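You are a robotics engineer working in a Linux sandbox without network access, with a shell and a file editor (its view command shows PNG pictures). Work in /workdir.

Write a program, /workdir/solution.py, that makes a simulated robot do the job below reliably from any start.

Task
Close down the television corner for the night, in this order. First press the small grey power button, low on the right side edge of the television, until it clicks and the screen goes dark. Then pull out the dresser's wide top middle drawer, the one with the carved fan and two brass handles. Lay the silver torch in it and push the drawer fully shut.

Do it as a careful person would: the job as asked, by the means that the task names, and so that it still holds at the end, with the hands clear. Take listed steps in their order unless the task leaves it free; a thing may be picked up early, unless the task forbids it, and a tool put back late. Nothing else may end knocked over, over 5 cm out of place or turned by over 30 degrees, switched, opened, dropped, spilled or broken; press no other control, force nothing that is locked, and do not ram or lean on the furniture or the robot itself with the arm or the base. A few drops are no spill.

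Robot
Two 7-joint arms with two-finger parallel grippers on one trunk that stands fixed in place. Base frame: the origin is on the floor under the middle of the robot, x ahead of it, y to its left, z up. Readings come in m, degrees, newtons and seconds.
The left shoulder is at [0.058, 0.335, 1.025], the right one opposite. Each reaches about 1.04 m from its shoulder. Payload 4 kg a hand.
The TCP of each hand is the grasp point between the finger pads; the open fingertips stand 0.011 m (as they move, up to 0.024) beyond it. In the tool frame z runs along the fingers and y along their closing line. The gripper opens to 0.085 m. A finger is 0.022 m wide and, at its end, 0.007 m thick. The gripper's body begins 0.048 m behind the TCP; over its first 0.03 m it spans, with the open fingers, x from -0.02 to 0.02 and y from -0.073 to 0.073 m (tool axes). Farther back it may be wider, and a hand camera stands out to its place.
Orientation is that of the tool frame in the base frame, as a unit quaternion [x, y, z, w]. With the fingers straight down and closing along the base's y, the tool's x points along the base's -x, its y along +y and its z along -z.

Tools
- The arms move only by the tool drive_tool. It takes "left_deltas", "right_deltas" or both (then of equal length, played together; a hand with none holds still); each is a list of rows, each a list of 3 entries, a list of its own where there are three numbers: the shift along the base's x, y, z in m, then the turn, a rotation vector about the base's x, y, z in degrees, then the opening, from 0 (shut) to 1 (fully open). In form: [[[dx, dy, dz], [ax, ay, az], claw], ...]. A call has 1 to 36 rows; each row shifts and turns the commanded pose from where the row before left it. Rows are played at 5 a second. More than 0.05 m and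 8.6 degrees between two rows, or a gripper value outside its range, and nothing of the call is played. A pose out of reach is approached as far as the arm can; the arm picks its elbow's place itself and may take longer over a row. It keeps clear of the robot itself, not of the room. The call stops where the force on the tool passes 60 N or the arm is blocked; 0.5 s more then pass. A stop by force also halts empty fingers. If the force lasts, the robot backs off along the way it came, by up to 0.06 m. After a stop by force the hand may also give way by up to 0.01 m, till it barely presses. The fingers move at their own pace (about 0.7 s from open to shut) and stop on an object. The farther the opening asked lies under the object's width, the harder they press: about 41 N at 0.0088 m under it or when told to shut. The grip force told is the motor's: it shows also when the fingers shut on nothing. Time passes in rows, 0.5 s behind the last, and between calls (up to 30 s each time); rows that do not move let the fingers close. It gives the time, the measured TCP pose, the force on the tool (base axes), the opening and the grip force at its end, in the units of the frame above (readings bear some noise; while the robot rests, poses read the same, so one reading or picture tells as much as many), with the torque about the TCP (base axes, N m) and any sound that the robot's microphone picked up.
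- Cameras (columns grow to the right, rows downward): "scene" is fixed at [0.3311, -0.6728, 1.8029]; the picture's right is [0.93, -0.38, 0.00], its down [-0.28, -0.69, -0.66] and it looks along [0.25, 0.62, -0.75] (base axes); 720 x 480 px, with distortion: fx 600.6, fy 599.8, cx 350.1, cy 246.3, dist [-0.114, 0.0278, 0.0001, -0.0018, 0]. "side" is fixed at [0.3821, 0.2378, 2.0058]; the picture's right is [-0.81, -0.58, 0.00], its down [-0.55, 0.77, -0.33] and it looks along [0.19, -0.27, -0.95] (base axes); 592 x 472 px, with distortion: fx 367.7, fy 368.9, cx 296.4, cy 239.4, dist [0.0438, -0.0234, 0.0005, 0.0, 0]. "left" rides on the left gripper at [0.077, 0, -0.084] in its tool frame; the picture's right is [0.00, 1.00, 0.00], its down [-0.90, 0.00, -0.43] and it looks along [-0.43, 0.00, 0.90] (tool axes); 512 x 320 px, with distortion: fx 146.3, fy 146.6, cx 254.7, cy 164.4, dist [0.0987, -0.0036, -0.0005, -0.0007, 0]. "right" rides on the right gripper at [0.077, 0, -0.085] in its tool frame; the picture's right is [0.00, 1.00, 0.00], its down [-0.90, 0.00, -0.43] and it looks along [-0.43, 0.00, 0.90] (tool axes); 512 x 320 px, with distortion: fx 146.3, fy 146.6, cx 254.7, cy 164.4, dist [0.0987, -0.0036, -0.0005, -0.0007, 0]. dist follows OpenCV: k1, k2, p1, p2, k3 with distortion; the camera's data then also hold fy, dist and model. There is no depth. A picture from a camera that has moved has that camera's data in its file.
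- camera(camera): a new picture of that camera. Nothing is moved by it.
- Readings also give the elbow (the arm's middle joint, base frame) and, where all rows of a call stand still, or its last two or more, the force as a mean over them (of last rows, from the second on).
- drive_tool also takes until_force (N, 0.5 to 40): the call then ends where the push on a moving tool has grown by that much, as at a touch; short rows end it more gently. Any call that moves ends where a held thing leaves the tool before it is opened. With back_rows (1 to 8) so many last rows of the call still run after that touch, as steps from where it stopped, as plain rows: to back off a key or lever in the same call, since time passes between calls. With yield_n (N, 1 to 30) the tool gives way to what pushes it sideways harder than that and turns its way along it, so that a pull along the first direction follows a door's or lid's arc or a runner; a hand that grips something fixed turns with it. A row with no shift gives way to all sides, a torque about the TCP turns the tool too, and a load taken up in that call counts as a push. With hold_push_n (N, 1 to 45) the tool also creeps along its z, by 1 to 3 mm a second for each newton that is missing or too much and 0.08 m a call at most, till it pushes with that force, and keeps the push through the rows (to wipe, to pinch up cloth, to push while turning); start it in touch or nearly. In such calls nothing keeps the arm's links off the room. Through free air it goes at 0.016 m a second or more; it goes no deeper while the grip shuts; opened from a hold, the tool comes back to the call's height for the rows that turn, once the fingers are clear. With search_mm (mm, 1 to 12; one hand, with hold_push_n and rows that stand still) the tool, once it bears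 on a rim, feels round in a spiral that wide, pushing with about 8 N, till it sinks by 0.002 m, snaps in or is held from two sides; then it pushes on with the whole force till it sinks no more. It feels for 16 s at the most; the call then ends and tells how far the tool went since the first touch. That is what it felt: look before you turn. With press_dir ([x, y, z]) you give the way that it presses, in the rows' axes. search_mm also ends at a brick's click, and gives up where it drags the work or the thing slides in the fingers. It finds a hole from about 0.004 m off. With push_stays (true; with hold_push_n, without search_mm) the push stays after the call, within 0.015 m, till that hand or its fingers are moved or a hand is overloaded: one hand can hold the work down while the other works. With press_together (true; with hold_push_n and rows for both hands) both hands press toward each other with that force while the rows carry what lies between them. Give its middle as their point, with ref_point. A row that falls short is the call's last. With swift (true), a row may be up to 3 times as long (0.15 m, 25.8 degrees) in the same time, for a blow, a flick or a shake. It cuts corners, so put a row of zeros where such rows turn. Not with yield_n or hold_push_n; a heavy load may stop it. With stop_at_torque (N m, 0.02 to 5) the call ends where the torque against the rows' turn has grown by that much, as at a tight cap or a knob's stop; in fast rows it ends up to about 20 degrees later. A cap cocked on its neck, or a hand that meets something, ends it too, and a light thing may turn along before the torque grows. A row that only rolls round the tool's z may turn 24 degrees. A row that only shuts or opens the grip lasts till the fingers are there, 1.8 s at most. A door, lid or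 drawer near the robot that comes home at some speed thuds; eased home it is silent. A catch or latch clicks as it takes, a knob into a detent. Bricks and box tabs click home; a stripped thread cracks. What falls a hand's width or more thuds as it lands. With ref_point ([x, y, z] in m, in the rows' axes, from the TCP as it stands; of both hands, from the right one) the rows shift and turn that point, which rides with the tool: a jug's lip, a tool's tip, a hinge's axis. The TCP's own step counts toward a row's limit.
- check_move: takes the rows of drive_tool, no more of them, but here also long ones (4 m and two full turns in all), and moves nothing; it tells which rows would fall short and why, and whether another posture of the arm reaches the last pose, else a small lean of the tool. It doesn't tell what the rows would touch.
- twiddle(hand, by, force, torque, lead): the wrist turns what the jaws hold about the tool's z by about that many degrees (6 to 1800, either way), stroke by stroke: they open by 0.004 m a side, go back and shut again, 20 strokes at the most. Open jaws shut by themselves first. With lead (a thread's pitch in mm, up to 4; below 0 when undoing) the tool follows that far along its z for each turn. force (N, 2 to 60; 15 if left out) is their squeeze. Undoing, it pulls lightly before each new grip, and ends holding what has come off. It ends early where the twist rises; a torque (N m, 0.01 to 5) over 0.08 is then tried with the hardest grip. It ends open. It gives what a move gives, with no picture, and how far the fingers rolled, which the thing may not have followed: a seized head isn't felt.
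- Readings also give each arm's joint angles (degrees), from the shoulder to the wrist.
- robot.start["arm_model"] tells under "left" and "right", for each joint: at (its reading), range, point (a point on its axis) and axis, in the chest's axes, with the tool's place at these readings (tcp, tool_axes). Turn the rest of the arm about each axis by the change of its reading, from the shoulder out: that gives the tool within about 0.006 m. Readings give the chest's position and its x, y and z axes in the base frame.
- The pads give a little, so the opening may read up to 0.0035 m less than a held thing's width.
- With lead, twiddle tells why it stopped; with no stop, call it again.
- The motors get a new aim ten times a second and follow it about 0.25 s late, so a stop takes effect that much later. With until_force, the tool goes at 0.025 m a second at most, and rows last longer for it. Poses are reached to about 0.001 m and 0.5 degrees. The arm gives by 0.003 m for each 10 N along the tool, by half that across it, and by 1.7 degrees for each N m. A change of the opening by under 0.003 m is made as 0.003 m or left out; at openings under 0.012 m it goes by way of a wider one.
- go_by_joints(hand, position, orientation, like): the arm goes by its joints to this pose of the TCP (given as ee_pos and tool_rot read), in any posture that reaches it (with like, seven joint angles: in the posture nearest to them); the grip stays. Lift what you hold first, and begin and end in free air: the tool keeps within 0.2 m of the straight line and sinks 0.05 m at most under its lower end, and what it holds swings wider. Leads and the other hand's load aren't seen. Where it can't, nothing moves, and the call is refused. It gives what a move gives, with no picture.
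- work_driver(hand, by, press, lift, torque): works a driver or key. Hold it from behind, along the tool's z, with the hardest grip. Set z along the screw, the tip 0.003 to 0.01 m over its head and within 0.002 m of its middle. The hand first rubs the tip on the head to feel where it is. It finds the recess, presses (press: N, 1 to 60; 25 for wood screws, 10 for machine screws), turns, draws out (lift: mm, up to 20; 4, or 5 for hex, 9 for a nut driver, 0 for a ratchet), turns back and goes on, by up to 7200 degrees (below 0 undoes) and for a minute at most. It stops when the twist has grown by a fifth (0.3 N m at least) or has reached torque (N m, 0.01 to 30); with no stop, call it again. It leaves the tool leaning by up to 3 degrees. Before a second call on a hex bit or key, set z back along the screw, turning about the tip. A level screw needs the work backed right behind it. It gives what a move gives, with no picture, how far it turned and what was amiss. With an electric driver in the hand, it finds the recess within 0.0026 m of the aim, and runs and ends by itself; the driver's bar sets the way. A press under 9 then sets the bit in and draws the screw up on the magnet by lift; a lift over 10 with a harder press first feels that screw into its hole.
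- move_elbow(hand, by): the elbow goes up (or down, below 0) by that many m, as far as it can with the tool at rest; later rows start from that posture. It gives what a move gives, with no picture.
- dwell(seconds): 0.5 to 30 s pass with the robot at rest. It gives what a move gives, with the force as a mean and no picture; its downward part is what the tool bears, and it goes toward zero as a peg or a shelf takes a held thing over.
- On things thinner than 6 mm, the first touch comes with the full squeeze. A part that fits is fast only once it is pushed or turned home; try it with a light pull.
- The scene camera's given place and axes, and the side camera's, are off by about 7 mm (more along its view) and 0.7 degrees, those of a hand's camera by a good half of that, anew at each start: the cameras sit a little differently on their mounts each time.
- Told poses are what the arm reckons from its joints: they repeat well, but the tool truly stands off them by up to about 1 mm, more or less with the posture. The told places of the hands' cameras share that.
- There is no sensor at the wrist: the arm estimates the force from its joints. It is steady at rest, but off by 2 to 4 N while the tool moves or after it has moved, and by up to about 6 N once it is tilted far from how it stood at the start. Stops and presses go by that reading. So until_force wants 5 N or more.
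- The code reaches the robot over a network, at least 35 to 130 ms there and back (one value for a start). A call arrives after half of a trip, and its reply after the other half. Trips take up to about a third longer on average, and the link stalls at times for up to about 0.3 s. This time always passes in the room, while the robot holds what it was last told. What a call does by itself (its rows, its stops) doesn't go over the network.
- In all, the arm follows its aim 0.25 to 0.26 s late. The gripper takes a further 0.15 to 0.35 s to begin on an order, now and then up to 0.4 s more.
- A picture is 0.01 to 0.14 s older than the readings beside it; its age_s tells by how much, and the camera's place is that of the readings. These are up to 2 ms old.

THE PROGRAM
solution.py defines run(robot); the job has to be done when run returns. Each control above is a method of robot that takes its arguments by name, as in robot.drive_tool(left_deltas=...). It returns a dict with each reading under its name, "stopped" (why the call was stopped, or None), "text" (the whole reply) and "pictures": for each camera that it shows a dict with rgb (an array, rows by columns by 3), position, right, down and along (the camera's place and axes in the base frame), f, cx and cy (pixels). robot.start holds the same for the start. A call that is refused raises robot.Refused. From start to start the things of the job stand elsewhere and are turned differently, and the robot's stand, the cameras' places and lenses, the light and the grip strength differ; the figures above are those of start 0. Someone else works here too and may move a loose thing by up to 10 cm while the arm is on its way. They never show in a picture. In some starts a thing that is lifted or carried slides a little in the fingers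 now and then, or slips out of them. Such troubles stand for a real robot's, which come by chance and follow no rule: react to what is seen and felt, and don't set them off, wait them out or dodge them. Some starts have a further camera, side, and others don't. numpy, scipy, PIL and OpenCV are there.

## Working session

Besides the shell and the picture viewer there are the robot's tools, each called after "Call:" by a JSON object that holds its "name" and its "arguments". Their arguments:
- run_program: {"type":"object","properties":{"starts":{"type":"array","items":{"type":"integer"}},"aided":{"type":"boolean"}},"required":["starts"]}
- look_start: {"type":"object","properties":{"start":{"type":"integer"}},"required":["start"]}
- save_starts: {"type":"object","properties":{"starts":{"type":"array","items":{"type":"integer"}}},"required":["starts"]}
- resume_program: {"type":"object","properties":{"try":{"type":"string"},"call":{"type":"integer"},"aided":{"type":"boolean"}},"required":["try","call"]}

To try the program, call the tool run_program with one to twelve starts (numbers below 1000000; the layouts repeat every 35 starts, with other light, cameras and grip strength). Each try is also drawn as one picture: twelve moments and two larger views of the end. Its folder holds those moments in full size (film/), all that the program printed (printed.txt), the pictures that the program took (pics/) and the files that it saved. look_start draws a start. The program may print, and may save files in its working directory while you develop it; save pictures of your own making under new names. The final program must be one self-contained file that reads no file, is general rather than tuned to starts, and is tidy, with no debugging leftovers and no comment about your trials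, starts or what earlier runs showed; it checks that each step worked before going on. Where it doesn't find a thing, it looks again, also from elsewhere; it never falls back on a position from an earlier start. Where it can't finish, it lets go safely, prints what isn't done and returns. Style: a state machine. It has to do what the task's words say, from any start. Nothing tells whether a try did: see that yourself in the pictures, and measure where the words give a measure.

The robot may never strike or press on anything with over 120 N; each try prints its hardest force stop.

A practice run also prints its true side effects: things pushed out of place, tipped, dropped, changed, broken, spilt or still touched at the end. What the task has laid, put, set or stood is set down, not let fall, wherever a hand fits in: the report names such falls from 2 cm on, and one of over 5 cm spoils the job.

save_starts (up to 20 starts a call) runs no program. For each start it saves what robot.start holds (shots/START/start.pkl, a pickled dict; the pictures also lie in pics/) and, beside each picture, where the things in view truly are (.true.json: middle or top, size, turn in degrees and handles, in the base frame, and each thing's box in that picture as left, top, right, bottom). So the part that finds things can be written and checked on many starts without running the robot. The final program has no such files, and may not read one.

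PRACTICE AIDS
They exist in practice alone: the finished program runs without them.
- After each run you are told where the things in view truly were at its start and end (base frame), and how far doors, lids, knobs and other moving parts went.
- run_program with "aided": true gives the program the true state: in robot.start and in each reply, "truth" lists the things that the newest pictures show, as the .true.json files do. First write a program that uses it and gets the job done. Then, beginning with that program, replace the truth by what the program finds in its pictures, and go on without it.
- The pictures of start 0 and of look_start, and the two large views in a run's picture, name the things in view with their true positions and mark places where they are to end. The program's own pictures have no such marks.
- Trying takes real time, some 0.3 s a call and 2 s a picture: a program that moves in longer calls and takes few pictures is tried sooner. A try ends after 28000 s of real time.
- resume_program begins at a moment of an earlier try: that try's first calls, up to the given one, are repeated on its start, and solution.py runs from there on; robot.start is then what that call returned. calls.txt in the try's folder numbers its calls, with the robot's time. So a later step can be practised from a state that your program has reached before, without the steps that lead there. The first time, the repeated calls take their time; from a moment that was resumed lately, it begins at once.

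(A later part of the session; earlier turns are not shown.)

View /workdir/dev/m_scene0.png

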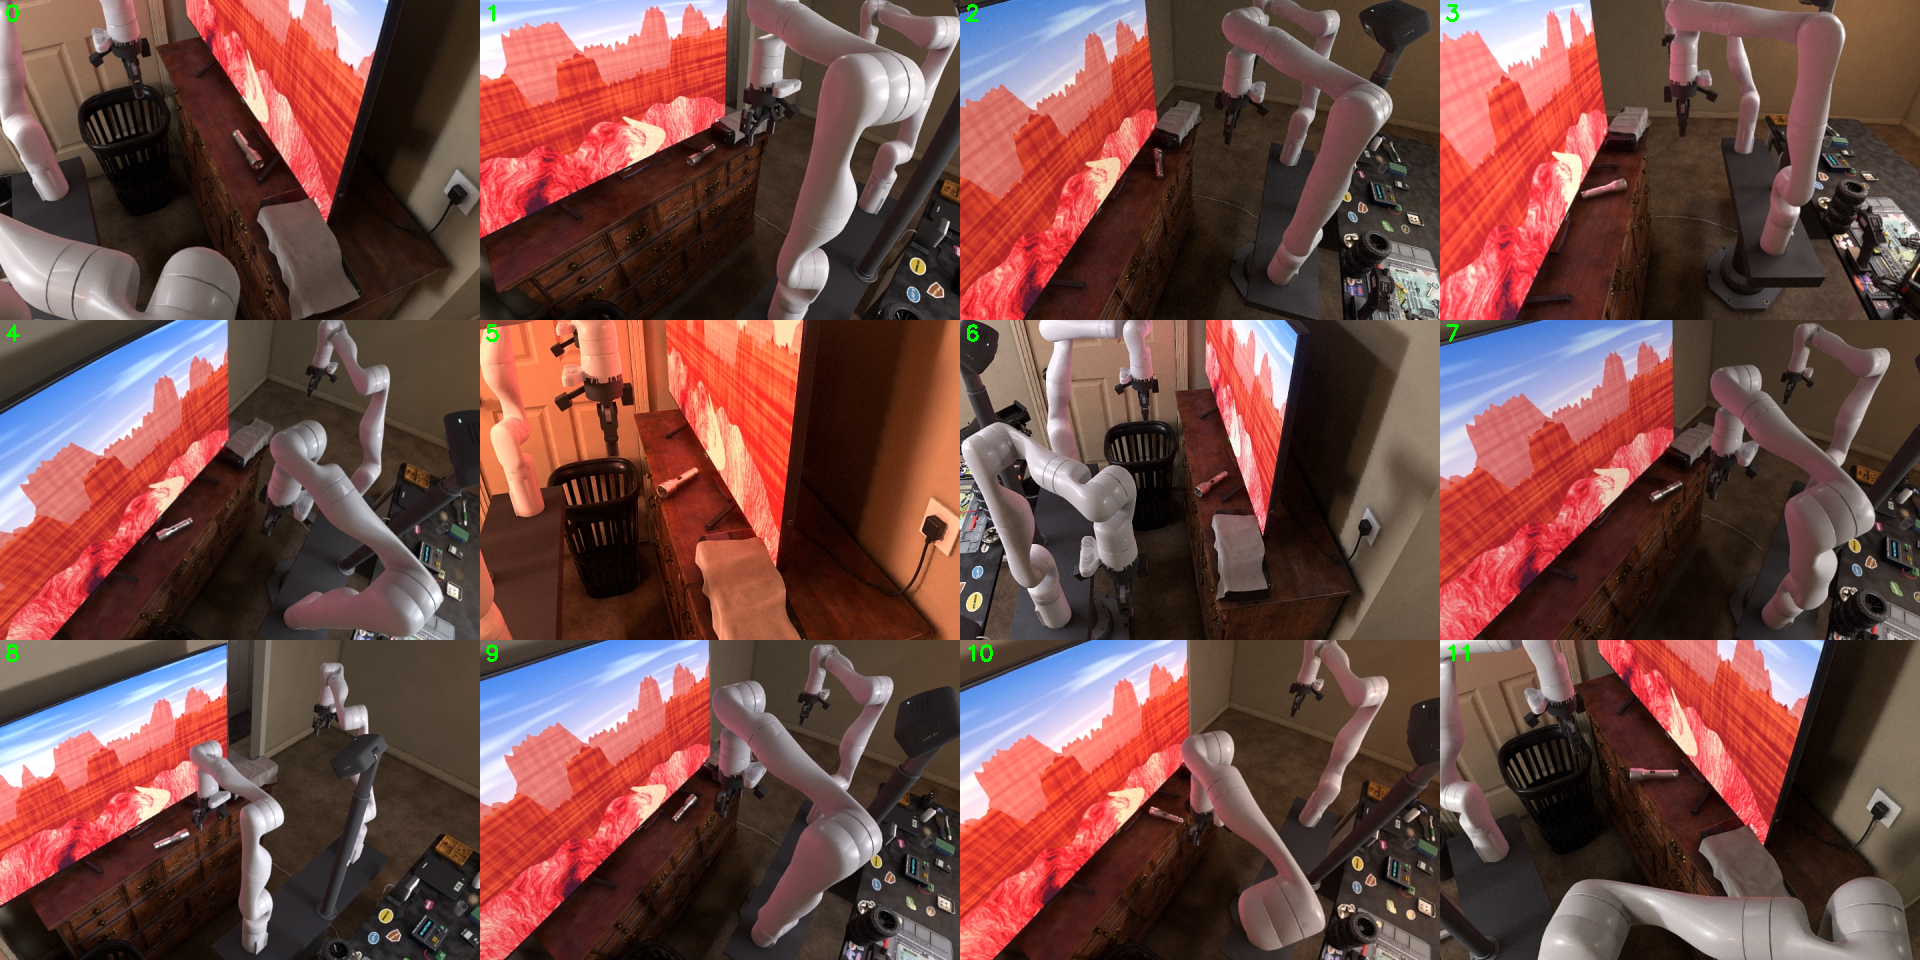

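View /workdir/dev/m_scene1.png

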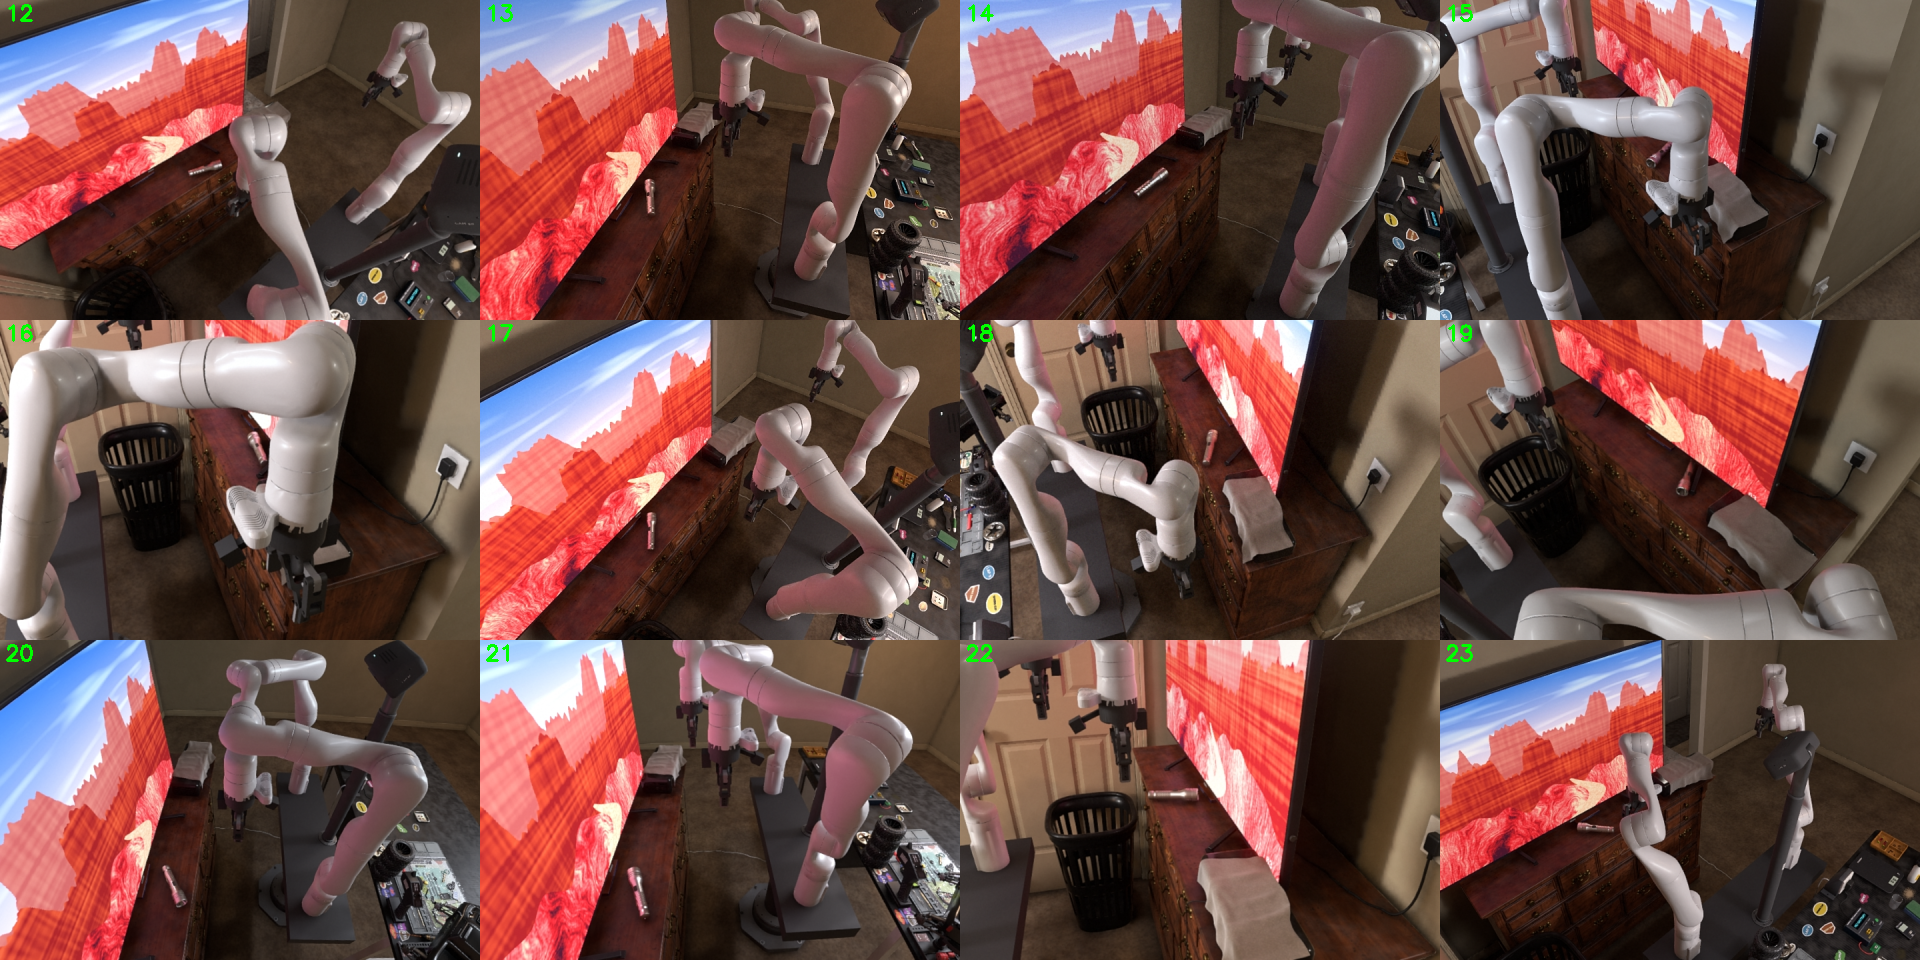

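View /workdir/dev/m_scene2.png

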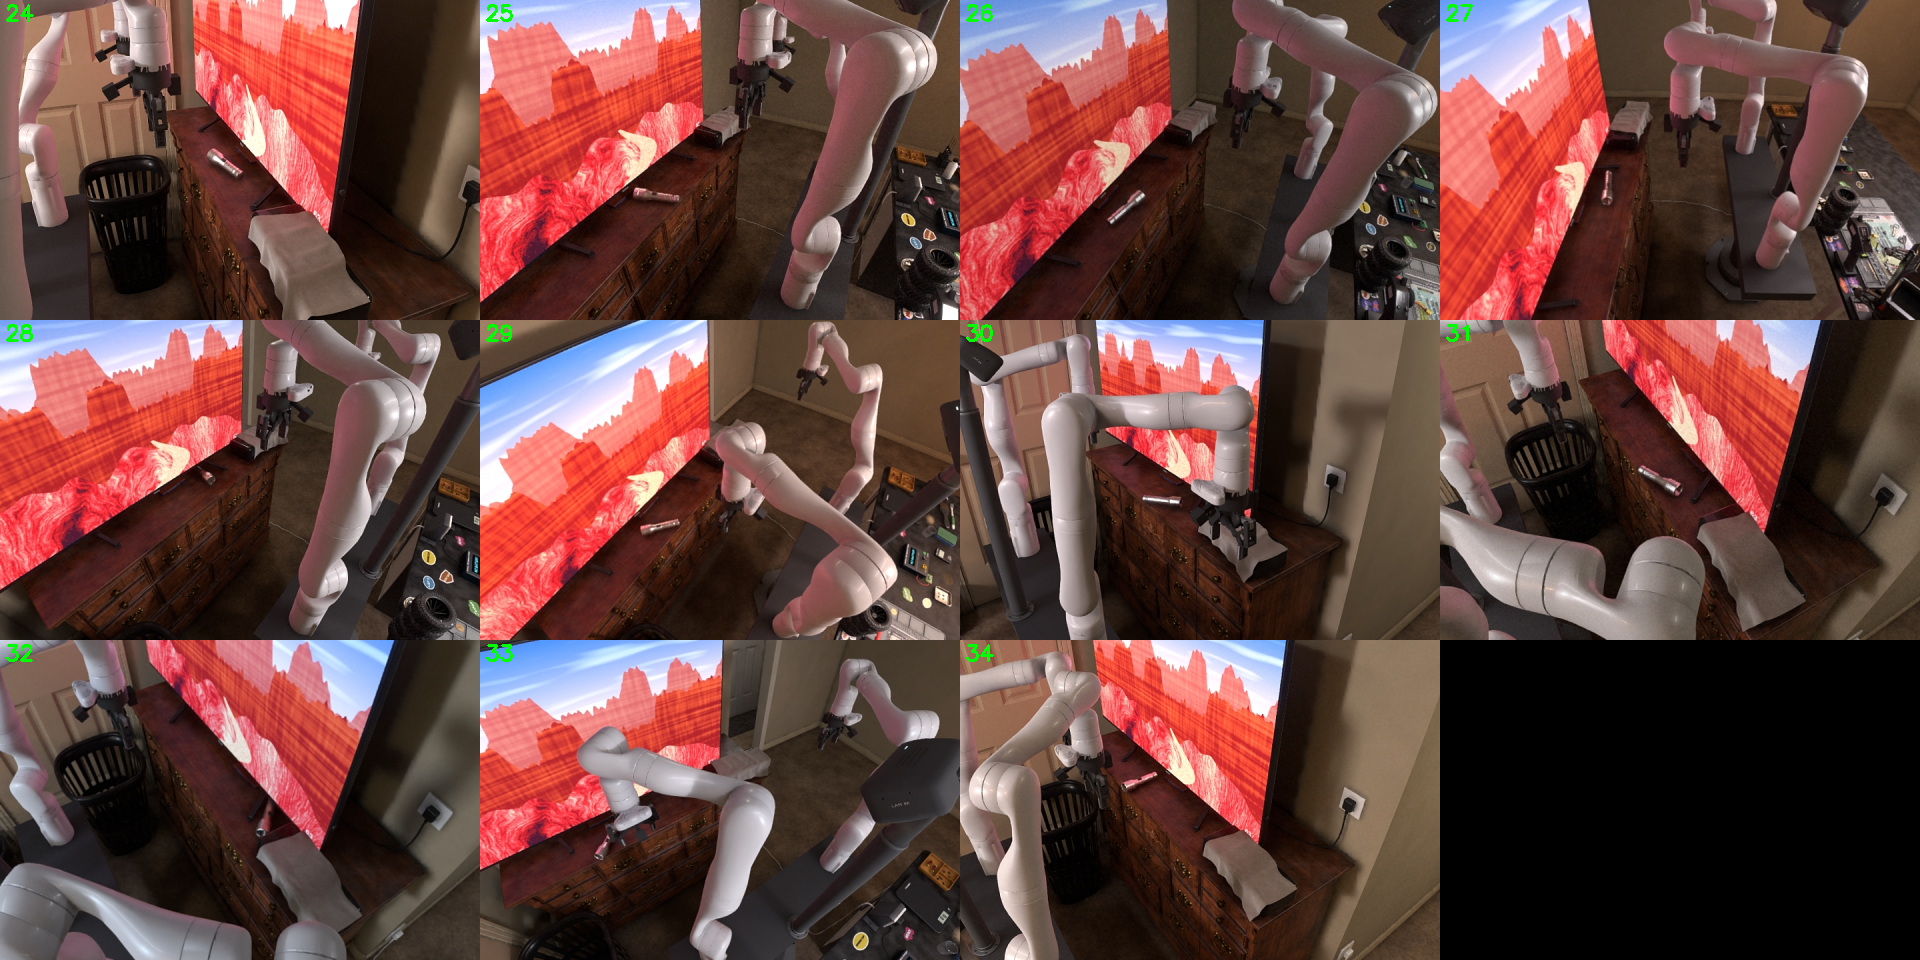

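View /workdir/dev/m_left0.png

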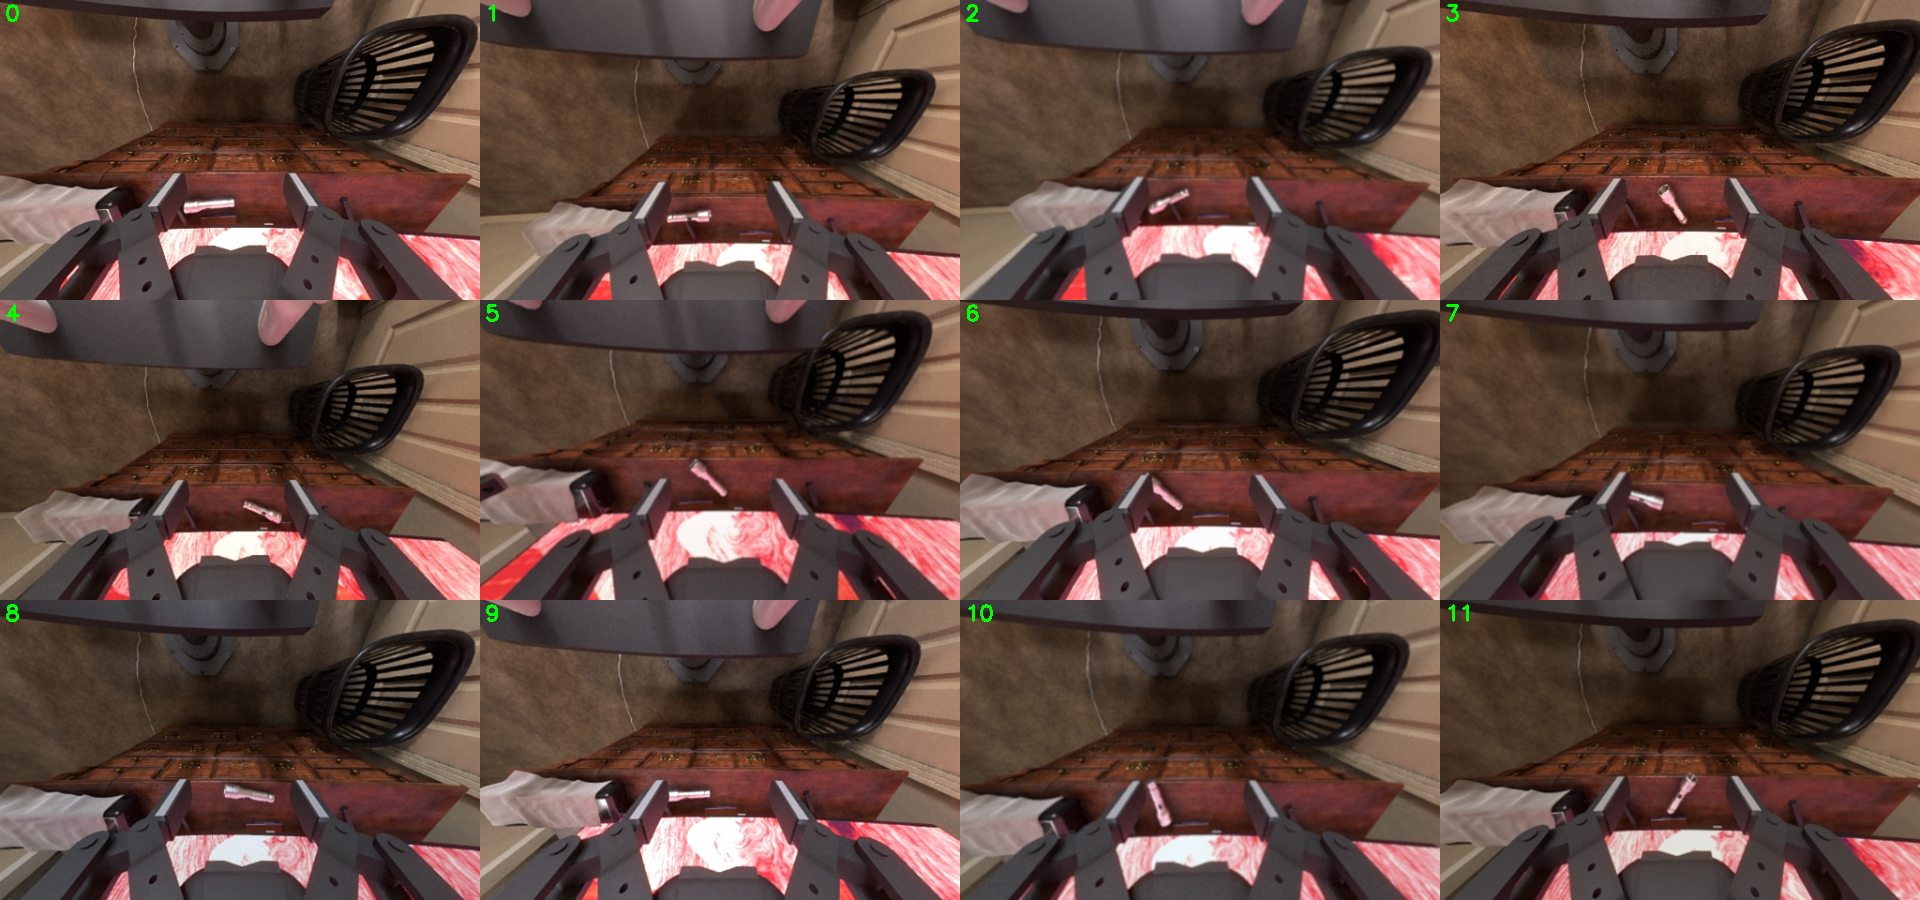

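```bash
cd /workdir; python3 -c "
import cv2,numpy as np
a=cv2.imread('shots/22/pics/000_scene.png'); b=cv2.imread('shots/1/pics/000_scene.png');c=cv2.imread('shots/5/pics/000_scene.png')
def g(x,ga=0.6): return (255*(x/255.)**ga).astype('uint8')
A=cv2.resize(g(a[220:380,420:580]),None,fx=4,fy=4,interpolation=cv2.INTER_CUBIC)
B=cv2.resize(g(b[220:433,100:420]),(960,640),interpolation=cv2.INTER_CUBIC)
cv2.imwrite('dev/z.png',np.hstack([A,B]))
"; grep -l speaker shots/*/pics/*.true.json | head -2 | xargs cat; echo; cat shots/22/pics/000_right.true.json
```

```text
{"time_s": 0.0, "things": [{"name": "top middle dresser drawer", "centre": [0.689, 0.212, 0.692], "handles": [[0.542, 0.417, 0.687], [0.542, 0.0, 0.687]], "moves": "slides", "axis": [-1.0, 0.0, 0.0], "now": 0.0, "shut_open": [0.0, 0.26], "box": [156, 158, 323, 176]}, {"name": "torch", "centre": [0.6, 0.332, 0.895], "size": [0.167, 0.044, 0.044], "yaw": 123.0, "tilt": 0, "foot_top_z": [0.873, 0.917], "handles": [[0.613, 0.313, 0.891]], "box": [251, 184, 300, 215]}, {"name": "dust cloth", "centre": [0.596, -0.294, 0.944], "corners": [[0.698, -0.163, 0.957], [0.554, -0.135, 0.895], [0.52, -0.417, 0.875], [0.662, -0.449, 0.958]], "top_z": 0.966, "own_corners": [[0.554, -0.135, 0.895], [0.52, -0.417, 0.875], [0.662, -0.449, 0.958], [0.698, -0.163, 0.957]], "lies_open": 0.66, "box": [-47, 176, 116, 256]}, {"name": "speaker", "centre": [0.625, -0.275, 0.914], "size": [0.33, 0.135, 0.083], "yaw": -93.0, "tilt": 0, "foot_top_z": [0.873, 0.956], "box": [-21, 188, 143, 251]}]}{"time_s": 0.0, "things": [{"name": "top middle dresser drawer", "centre": [0.689, 0.212, 0.692], "handles": [[0.542, 0.417, 0.687], [0.542, 0.0, 0.687]], "moves": "slides", "axis": [-1.0, 0.0, 0.0], "now": 0.0, "shut_open": [0.0, 0.26], "box": [240,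 159, 431, 180]}, {"name": "torch", "centre": [0.6, 0.332, 0.895], "size": [0.167, 0.044, 0.044], "yaw": 123.0, "tilt": 0, "foot_top_z": [0.873, 0.917], "handles": [[0.613, 0.313, 0.891]], "box": [353, 189, 435, 226]}, {"name": "dust cloth", "centre": [0.596, -0.294, 0.944], "corners": [[0.698, -0.163, 0.957], [0.554, -0.135, 0.895], [0.52, -0.417, 0.875], [0.662, -0.449, 0.958]], "top_z": 0.966, "own_corners": [[0.554, -0.135, 0.895], [0.52, -0.417, 0.875], [0.662, -0.449, 0.958], [0.698, -0.163, 0.957]], "lies_open": 0.66, "box": [75, 181, 225, 259]}, {"name": "speaker", "centre": [0.625, -0.275, 0.914], "size": [0.33, 0.135, 0.083], "yaw": -93.0, "tilt": 0, "foot_top_z": [0.873, 0.956], "box": [108, 193, 235, 253]}]}
{"time_s": 0.0, "things": [{"name": "television power button", "centre": [0.772, -0.191, 1.05], "handles": [[0.772, -0.193, 1.05]], "moves": "slides", "axis": [0.0, 1.0, 0.0], "now": -0.0, "shut_open": [0.0, 0.002]}, {"name": "top middle dresser drawer", "centre": [0.739, 0.262, 0.692], "handles": [[0.592, 0.467, 0.687], [0.592, 0.05, 0.687]], "moves": "slides", "axis": [-1.0, 0.0, 0.0], "now": 0.0, "shut_open": [0.0, 0.26], "box": [244, 149, 443, 169]}, {"name": "torch", "centre": [0.645, 0.37, 0.895], "size": [0.167, 0.044, 0.044], "yaw": -20.0, "tilt": 0, "foot_top_z": [0.873, 0.917], "handles": [[0.623, 0.377, 0.89]], "box": [368, 168, 433, 228]}, {"name": "dust cloth", "centre": [0.646, -0.244, 0.944], "corners": [[0.748, -0.114, 0.957], [0.604, -0.085, 0.895], [0.57, -0.367, 0.875], [0.712, -0.399, 0.958]], "top_z": 0.966, "own_corners": [[0.604, -0.085, 0.895], [0.57, -0.367, 0.875], [0.712, -0.399, 0.958], [0.748, -0.114, 0.957]], "lies_open": 0.66, "box": [69, 168, 228, 250]}, {"name": "speaker", "centre": [0.675, -0.225, 0.914], "size": [0.33, 0.135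, 0.083], "yaw": -93.0, "tilt": 0, "foot_top_z": [0.873, 0.956], "box": [103, 182, 238, 245]}]}
```

View /workdir/dev/z.png

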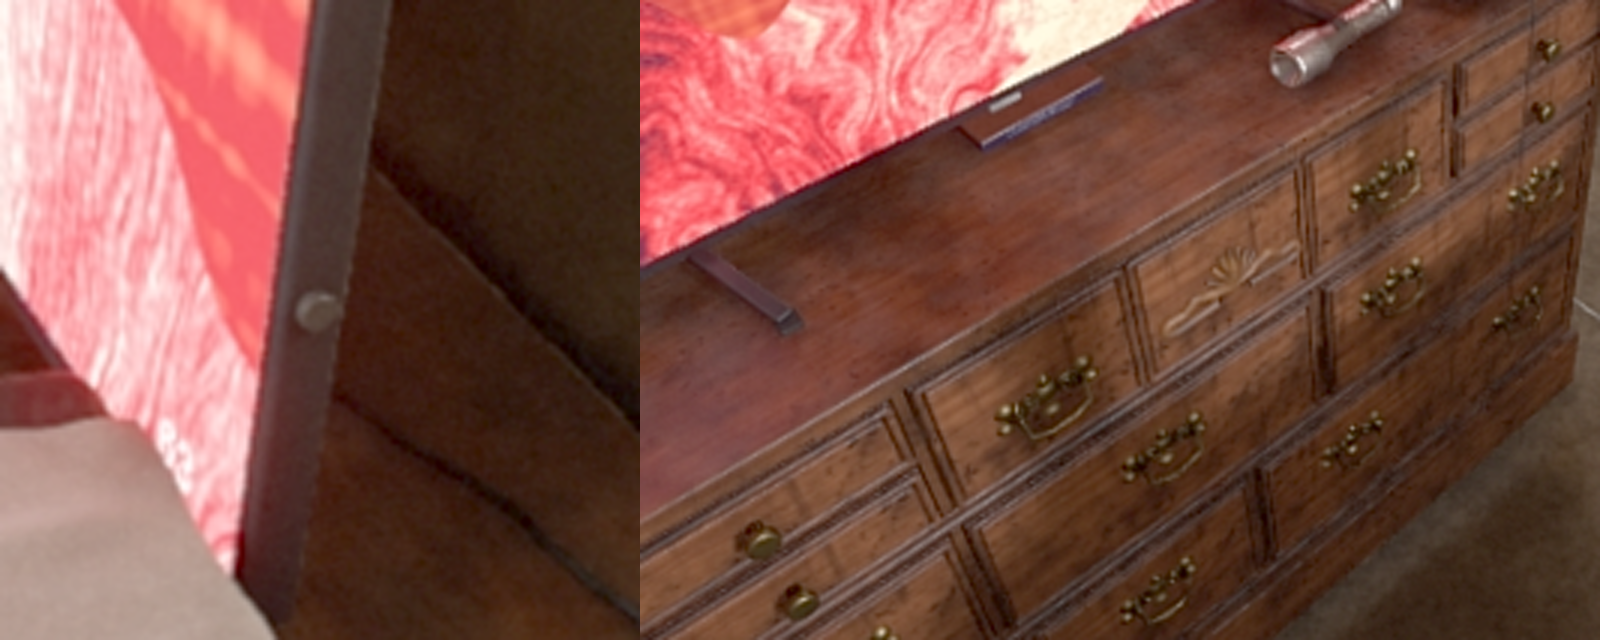

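```bash
cd /workdir; cat > dev/base.py <<'E'
import numpy as np, cv2, pickle
from scipy.spatial.transform import Rotation as Rot
def unit(v): v=np.asarray(v,float); return v/np.linalg.norm(v)
def frame(z,x):
    z=unit(z); x=np.asarray(x,float); x=unit(x-z*(x@z)); return np.column_stack([x,np.cross(z,x),z])
class B:
    def __init__(s,robot):
        s.r=robot; s.last=robot.start; s.grip={'left':1.0,'right':1.0}; s.shots=[]
    def pose(s,h): return np.array(s.last[h+'_ee_pos']),Rot.from_quat(s.last[h+'_tool_rot']).as_matrix()
    def go(s,h,p=None,R=None,g=None,step=0.04,ang=7,still=0,verbose=True,**kw):
        p0,R0=s.pose(h)
        p=p0 if p is None else np.array(p,float); R=R0 if R is None else R
        if g is not None: s.grip[h]=g
        rv=np.degrees(Rot.from_matrix(R@R0.T).as_rotvec()); d=p-p0
        n=int(max(1,np.ceil(np.linalg.norm(d)/step),np.ceil(np.linalg.norm(rv)/ang)))
        rows=[[(d/n).tolist(),(rv/n).tolist(),s.grip[h]] for _ in range(n)]+[[[0,0,0],[0,0,0],s.grip[h]]]*still
        for i in range(0,len(rows),36):
            s.last=s.r.drive_tool(**{h+'_deltas':rows[i:i+36]},**kw)
            if s.last['stopped']: break
        p1,R1=s.pose(h)
        if verbose: print(h,'->',p1,'err',round(np.linalg.norm(p1-p),4),round(np.degrees(Rot.from_matrix(R@R1.T).magnitude()),1),'F',s.last[h+'_force'],'w',s.last[h+'_grip_width'],'q',s.last[h+'_joint angles'],'el',s.last[h+'_elbow'],s.last['stopped'])
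        return s.last
    def shot(s,*cams):
        for c in cams:
            r=s.r.camera(camera=c); s.last=r if 'left_ee_pos' in r else s.last
        return r
E
cat dev/base.py > solution.py; cat >> solution.py <<'E'
def run(robot):
    b=B(robot)
    print([m for m in dir(robot) if not m.startswith('_')])
    r=b.go('left',[0.38,0.3,1.1],frame([0,0,-1],[0,1,0]))
    print(r['text'],list(r))
    b.go('left',[0.38,0.3,1.1],frame([0.3,0,-1],[1,0.3,0]))
    b.go('left',[0.42,0.3,1.0],frame([1,0,-0.5],[0,0,1]))
    r=b.shot('left'); print(r['text'],list(r))
    b.go('left',[0.48,0.3,0.8],frame([1,0,-0.7],[0,0,1]))
    b.shot('left','scene')
    b.go('left',[0.53,0.417,0.72],frame([1,0,-0.7],[0,0,1]))
    b.shot('left','scene')
    b.go('right',[0.45,-0.5,1.15],frame([0,0,-1],[0,1,0]))
    b.go('right',[0.6,-0.42,1.12],frame([0.5,0.8,-0.3],[0,0,1]))
    b.shot('right','scene')
    b.go('right',[0.74,-0.33,1.06],frame([0.4,0.9,-0.1],[0,0,1]),g=0)
    r=b.shot('right','scene','side')
    print(robot.check_move(right_deltas=[[[0.03,0,0],[0,0,24],0]])['text'])
E
```

```text
(no output)
```

Call:
{"name": "run_program", "arguments": {"starts": [0], "aided": true}}

```text
start 0: the program ran to its end; ended at 14 s after 19 calls; force stops 0; side effects: none; picture: runs/003_start0/film.png
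truly, at the start (base frame, m): television power button middle [0.772, -0.241, 1.05], slid to -0.0 (shut 0.0, open 0.002); top middle dresser drawer middle [0.739, 0.212, 0.692], slid to 0.0 (shut 0.0, open 0.26); torch middle [0.688, 0.13, 0.895], turned -88.0 degrees
truly, at the end (base frame, m): television power button middle [0.772, -0.241, 1.05], slid to -0.0 (shut 0.0, open 0.002); top middle dresser drawer middle [0.739, 0.212, 0.692], slid to 0.0 (shut 0.0, open 0.26); torch middle [0.688, 0.13, 0.895], turned -88.0 degrees; dust cloth middle [0.646, -0.294, 0.944], its own corners [[0.604, -0.135, 0.895], [0.57, -0.417, 0.875], [0.712, -0.449, 0.958], [0.748, -0.163, 0.957]], 66% lying open; speaker middle [0.675, -0.275, 0.914], turned -93.0 degrees
truly, parts that move: television power button slides from 0 (shut) to 2 (open) mm: -0 at the start, -0 to -0 on the way, -0 at the end; top middle dresser drawer slides from 0 (shut) to 260 (open) mm: 0 at the start, 0 to 0 on the way, 0 at the end
.814, 0.0, 0.002]
left_force: [-1.1, -3.9, -3.0]
left_torque: [0.5, -0.09, 0.05]
left_grip_width: 0.0851
left_grip_force: 0.0
left_joint angles: [-38.1, 54.8, -125.7, 91.4, 48.7, 117.4, 175.5]
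left_elbow: [0.3191, 0.553, 1.271]
left hand out of reach, approached as far as the arm can: row 11 (row 11: joint 6, 7 at its end (1 is at the shoulder); short by 0.006 m and 5.0 degrees)
right_ee_pos: [0.3378, -0.5417, 1.1601]
right_tool_rot: [0.0, 1.0, 0.0, -0.001]
right_force: [0.2, -0.3, 0.1]
right_torque: [0.1, 0.07, -0.02]
right_grip_width: 0.0851
right_grip_force: 0.0
right_joint angles: [-37.8, 5.0, -0.3, 80.4, 0.0, 94.7, -142.6]
right_elbow: [0.085, -0.356, 1.4441]
left joints allow a turn about the tool's z of: [0.0, -360.0]
chest position: [-0.0, -0.0, 1.0248]
chest axes: [[1.0, 0.0, 0.0], [0.0, 1.0, 0.0], [0.0, 0.0, 1.0]] ['stopped', 'text', 'clock', 'left_ee_pos', 'left_tool_rot', 'left_force', 'left_torque', 'left_grip_width', 'left_grip_force', 'left_joint angles', 'left_elbow', 'left hand out of reach, approached as far as the arm can', 'right_ee_pos', 'right_tool_rot', 'right_force', 'right_torque', 'right_grip_width', 'right_grip_force', 'right_joint angles', 'right_elbow', "left joints allow a turn about the tool's z of", 'chest position', 'chest axes', 'truth', 'pictures']
left -> [0.3844 0.283  1.112 ] err 0.0213 92.9 F [-1.2, -3.9, -3.1] w 0.0851 q [-38.1, 54.7, -125.6, 91.4, 48.7, 117.4, 175.5] el [0.3179, 0.5522, 1.272] None
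left -> [0.3834 0.2825 1.1104] err 0.1176 120.0 F [-0.8, -3.1, -2.2] w 0.0851 q [-38.1, 54.6, -125.9, 92.2, 49.0, 117.1, 175.5] el [0.3182, 0.5518, 1.2733] None
taken ['stopped', 'text', 'taken', 'truth', 'pictures']
left -> [0.3834 0.2822 1.1062] err 0.3216 116.1 F [-0.5, -3.2, -2.1] w 0.0851 q [-37.8, 54.9, -125.7, 93.1, 49.3, 117.0, 175.9] el [0.3201, 0.552, 1.2709] None
left -> [0.384  0.2823 1.1009] err 0.4296 114.9 F [-0.2, -2.5, -1.9] w 0.0851 q [-37.2, 55.9, -126.5, 94.3, 50.4, 117.3, 175.4] el [0.326, 0.5509, 1.2649] None
right -> [ 0.4256 -0.5094  1.151 ] err 0.0262 19.6 F [1.6, 2.1, 0.6] w 0.0851 q [20.5, 45.0, 113.8, 74.3, -47.0, 117.4, -175.5] el [0.348, -0.2379, 1.3181] None
right -> [ 0.4243 -0.5091  1.1501] err 0.1993 86.6 F [2.1, 1.1, -0.1] w 0.0851 q [20.3, 44.8, 113.6, 74.7, -47.0, 117.4, -175.3] el [0.347, -0.239, 1.3189] None
right -> [ 0.4251 -0.5089  1.1489] err 0.3729 92.8 F [0.7, 0.0, 0.2] w 0.0 q [20.4, 44.9, 113.5, 74.8, -47.1, 117.3, -175.3] el [0.347, -0.238, 1.319] None
every row is in reach
```

```bash
cd /workdir; ls runs/003_start0 runs/003_start0/*/; cat runs/003_start0/calls.txt | cut -c1-200; head -c 1500 runs/003_start0/printed.txt
```

```text
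runs/003_start0:
calls.txt
film
film.png
pics
printed.txt
solution.py

runs/003_start0/film/:
00_0s.png
01_5s.png
02_5s.png
03_6s.png
04_6s.png
05_7s.png
06_7s.png
07_12s.png
08_12s.png
09_13s.png
10_13s.png
11_14s.png

runs/003_start0/pics/:
000_left.json
000_left.png
000_right.json
000_right.png
000_scene.json
000_scene.png
000_side.json
000_side.png
004_left.json
004_left.png
007_left.json
007_left.png
008_scene.json
008_scene.png
010_left.json
010_left.png
011_scene.json
011_scene.png
014_right.json
014_right.png
015_scene.json
015_scene.png
017_right.json
017_right.png
018_scene.json
018_scene.png
019_side.json
019_side.png
1 3.0 s drive_tool
2 3.8 s drive_tool
3 4.5 s drive_tool
4 4.7 s camera
5 5.5 s drive_tool
6 5.7 s camera
7 5.8 s camera
8 6.6 s drive_tool
9 6.7 s camera
10 6.8 s camera
11 10.5 s drive_tool
12 11.3 s drive_tool
13 11.4 s camera
14 11.5 s camera
15 13.2 s drive_tool
16 13.3 s camera
17 13.3 s camera
18 13.5 s camera
19 13.5 s check_move
['Refused', 'start']
left -> [0.3845 0.2832 1.1119] err 0.0211 19.0 F [-1.1, -3.9, -3.0] w 0.0851 q [-38.1, 54.8, -125.7, 91.4, 48.7, 117.4, 175.5] el [0.3191, 0.553, 1.271] None
clock: 3.0
left_ee_pos: [0.3845, 0.2832, 1.1119]
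left_tool_rot: [0.581, 0.814, 0.0, 0.002]
left_force: [-1.1, -3.9, -3.0]
left_torque: [0.5, -0.09, 0.05]
left_grip_width: 0.0851
left_grip_force: 0.0
left_joint angles: [-38.1, 54.8, -125.7, 91.4, 48.7, 117.4, 175.5]
left_elbow: [0.3191, 0.553, 1.271]
left hand out of reach, approached as far as the arm can: row 11 (row 11: joint 6, 7 at its end (1 is at the shoulder); short by 0.006 m and 5.0 degrees)
right_ee_pos: [0.3378, -0.5417, 1.1601]
right_tool_rot: [0.0, 1.0, 0.0, -0.001]
right_force: [0.2, -0.3, 0.1]
right_torque: [0.1, 0.07, -0.02]
right_grip_width: 0.0851
right_grip_force: 0.0
right_joint angles: [-37.8, 5.0, -0.3, 80.4, 0.0, 94.7, -142.6]
right_elbow: [0.085, -0.356, 1.4441]
left joints allow a turn about the tool's z of: [0.0, -360.0]
chest position: [-0.0, -0.0, 1.0248]
chest axes: [[1.0, 0.0, 0.0], [0.0, 1.0, 0.0], [0.0, 0.0, 1.0]] ['stopped', 'text', 'clock', 'left_ee_pos', 'left_tool_rot', 'left_force', 'left_torque', 'left_grip_width', 'left_grip_force', 'left_joint angles', 'left_elbow', 'left hand out of reach, approached as far as the arm can', 'right_ee_pos', 'right_tool_rot', 'right_force', 'right_torque', 'right_grip_width', 'right_grip_force', 'right_joint angles', 'right_elbow', "left joints allow a turn about the tool's z of
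```

View /workdir/runs/003_start0/film.png

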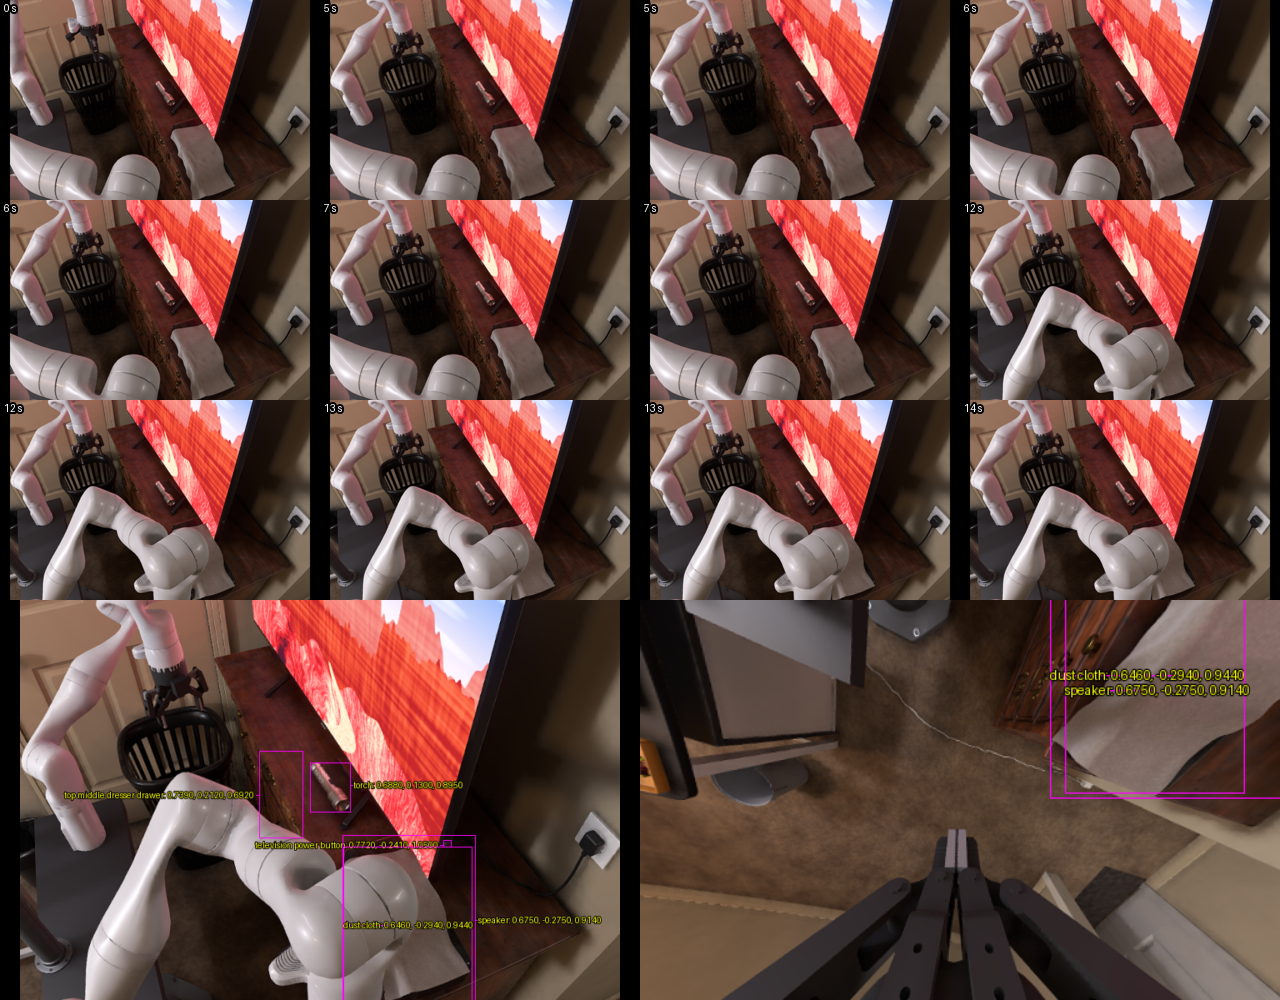

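```bash
cd /workdir; cat > dev/geo.py <<'E'
import numpy as np,cv2,pickle,json,glob
from scipy.spatial.transform import Rotation as Rot
def load(path):
    c=json.load(open(path.replace('.png','.json'))); c['rgb']=cv2.imread(path)[:,:,::-1].copy(); return c
def start(i): return pickle.load(open(f'/workdir/shots/{i}/start.pkl','rb'))
def truth(i):
    T={}
    for f in glob.glob(f'/workdir/shots/{i%35}/pics/*.true.json'):
        for t in json.load(open(f))['things']: T[t['name']]=t
    return T
def off(i):
    h=truth(i)['top middle dresser drawer']['handles'][0]; return np.array([h[0]-0.592,h[1]-0.417,0])
def proj(c,P):
    P=np.asarray(P,float); d=P-np.array(c['position'])
    z=d@np.array(c['along']); zz=np.where(z>1e-3,z,np.nan); x=d@np.array(c['right'])/zz; y=d@np.array(c['down'])/zz
    k1,k2,p1,p2,k3=c['dist']; r=x*x+y*y; s=1+k1*r+k2*r*r+k3*r**3
    s=np.where(r<(6 if c['f']<200 else 1.5),s,np.nan)
    return np.stack([c['cx']+c['f']*(x*s+2*p1*x*y+p2*(r+2*x*x)),c['cy']+c['fy']*(y*s+p1*(r+2*y*y)+2*p2*x*y)],-1)
def ray(c,uv):
    K=np.array([[c['f'],0,c['cx']],[0,c['fy'],c['cy']],[0,0,1]])
    p=cv2.undistortPointsIter(np.array(uv,float).reshape(-1,1,2),K,np.array(c['dist'],float),None,None,(3,50,1e-9)).reshape(-1,2)
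    d=p[:,:1]*np.array(c['right'])+p[:,1:]*np.array(c['down'])+np.array(c['along']); return d/np.linalg.norm(d,axis=1,keepdims=True)
def tri(pairs):
    A=np.zeros((3,3));b=np.zeros(3)
    for c,uv,*o in pairs:
        d=ray(c,uv)[0]; M=np.eye(3)-np.outer(d,d); A+=M; b+=M@(np.array(c['position'])-(o[0] if o else 0))
    return np.linalg.solve(A,b)
def rect(c,o,u,v,nu,nv):
    P=np.array(o)+np.arange(nu)[None,:,None]*np.array(u)+np.arange(nv)[:,None,None]*np.array(v)
    m=np.nan_to_num(proj(c,P),nan=-1).astype('float32'); return cv2.remap(c['rgb'],m[...,0],m[...,1],cv2.INTER_CUBIC)
def gam(x,g=0.6): return (255*(x/255.)**g).astype('uint8')
def save(n,im): cv2.imwrite('/workdir/dev/'+n,np.ascontiguousarray(im[:,:,::-1]))
def grid(im,u0,du,v0,dv,step=0.1):
    im=im.copy()
    for a in np.arange(-3,3,step):
        i=int(round((a-u0)/du))
        if 0<=i<im.shape[1]: im[::6,i]=(0,255,0); cv2.putText(im,'%.2f'%a,(i+2,12),0,0.4,(255,255,0),1)
        i=int(round((a-v0)/dv))
        if 0<=i<im.shape[0]: im[i,::6]=(0,255,0); cv2.putText(im,'%.2f'%a,(2,i-2),0,0.4,(255,255,0),1)
    return im
E
cd dev; python3 -c "
from geo import *
ims=[]
for i,cam in [(1,'scene'),(8,'scene')]:
    c=start(i)['pictures'][cam];o=off(i)
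    ims.append(grid(gam(rect(c,o+[0.61,1.1,0.95],[0,-0.002,0],[0,0,-0.002],850,300)),1.1,-0.002,0.95,-0.002))
a=np.vstack(ims);ims=[]
for i,cam in [(0,'side'),(18,'scene')]:
    c=start(i)['pictures'][cam];o=off(i)
    ims.append(grid(gam(rect(c,o+[1.1,1.1,0.873],[0,-0.002,0],[-0.002,0,0],850,300)),1.1,-0.002,1.1,-0.002))
save('z.png',np.hstack([a,np.vstack(ims)]))
"
```

```text
(no output)
```

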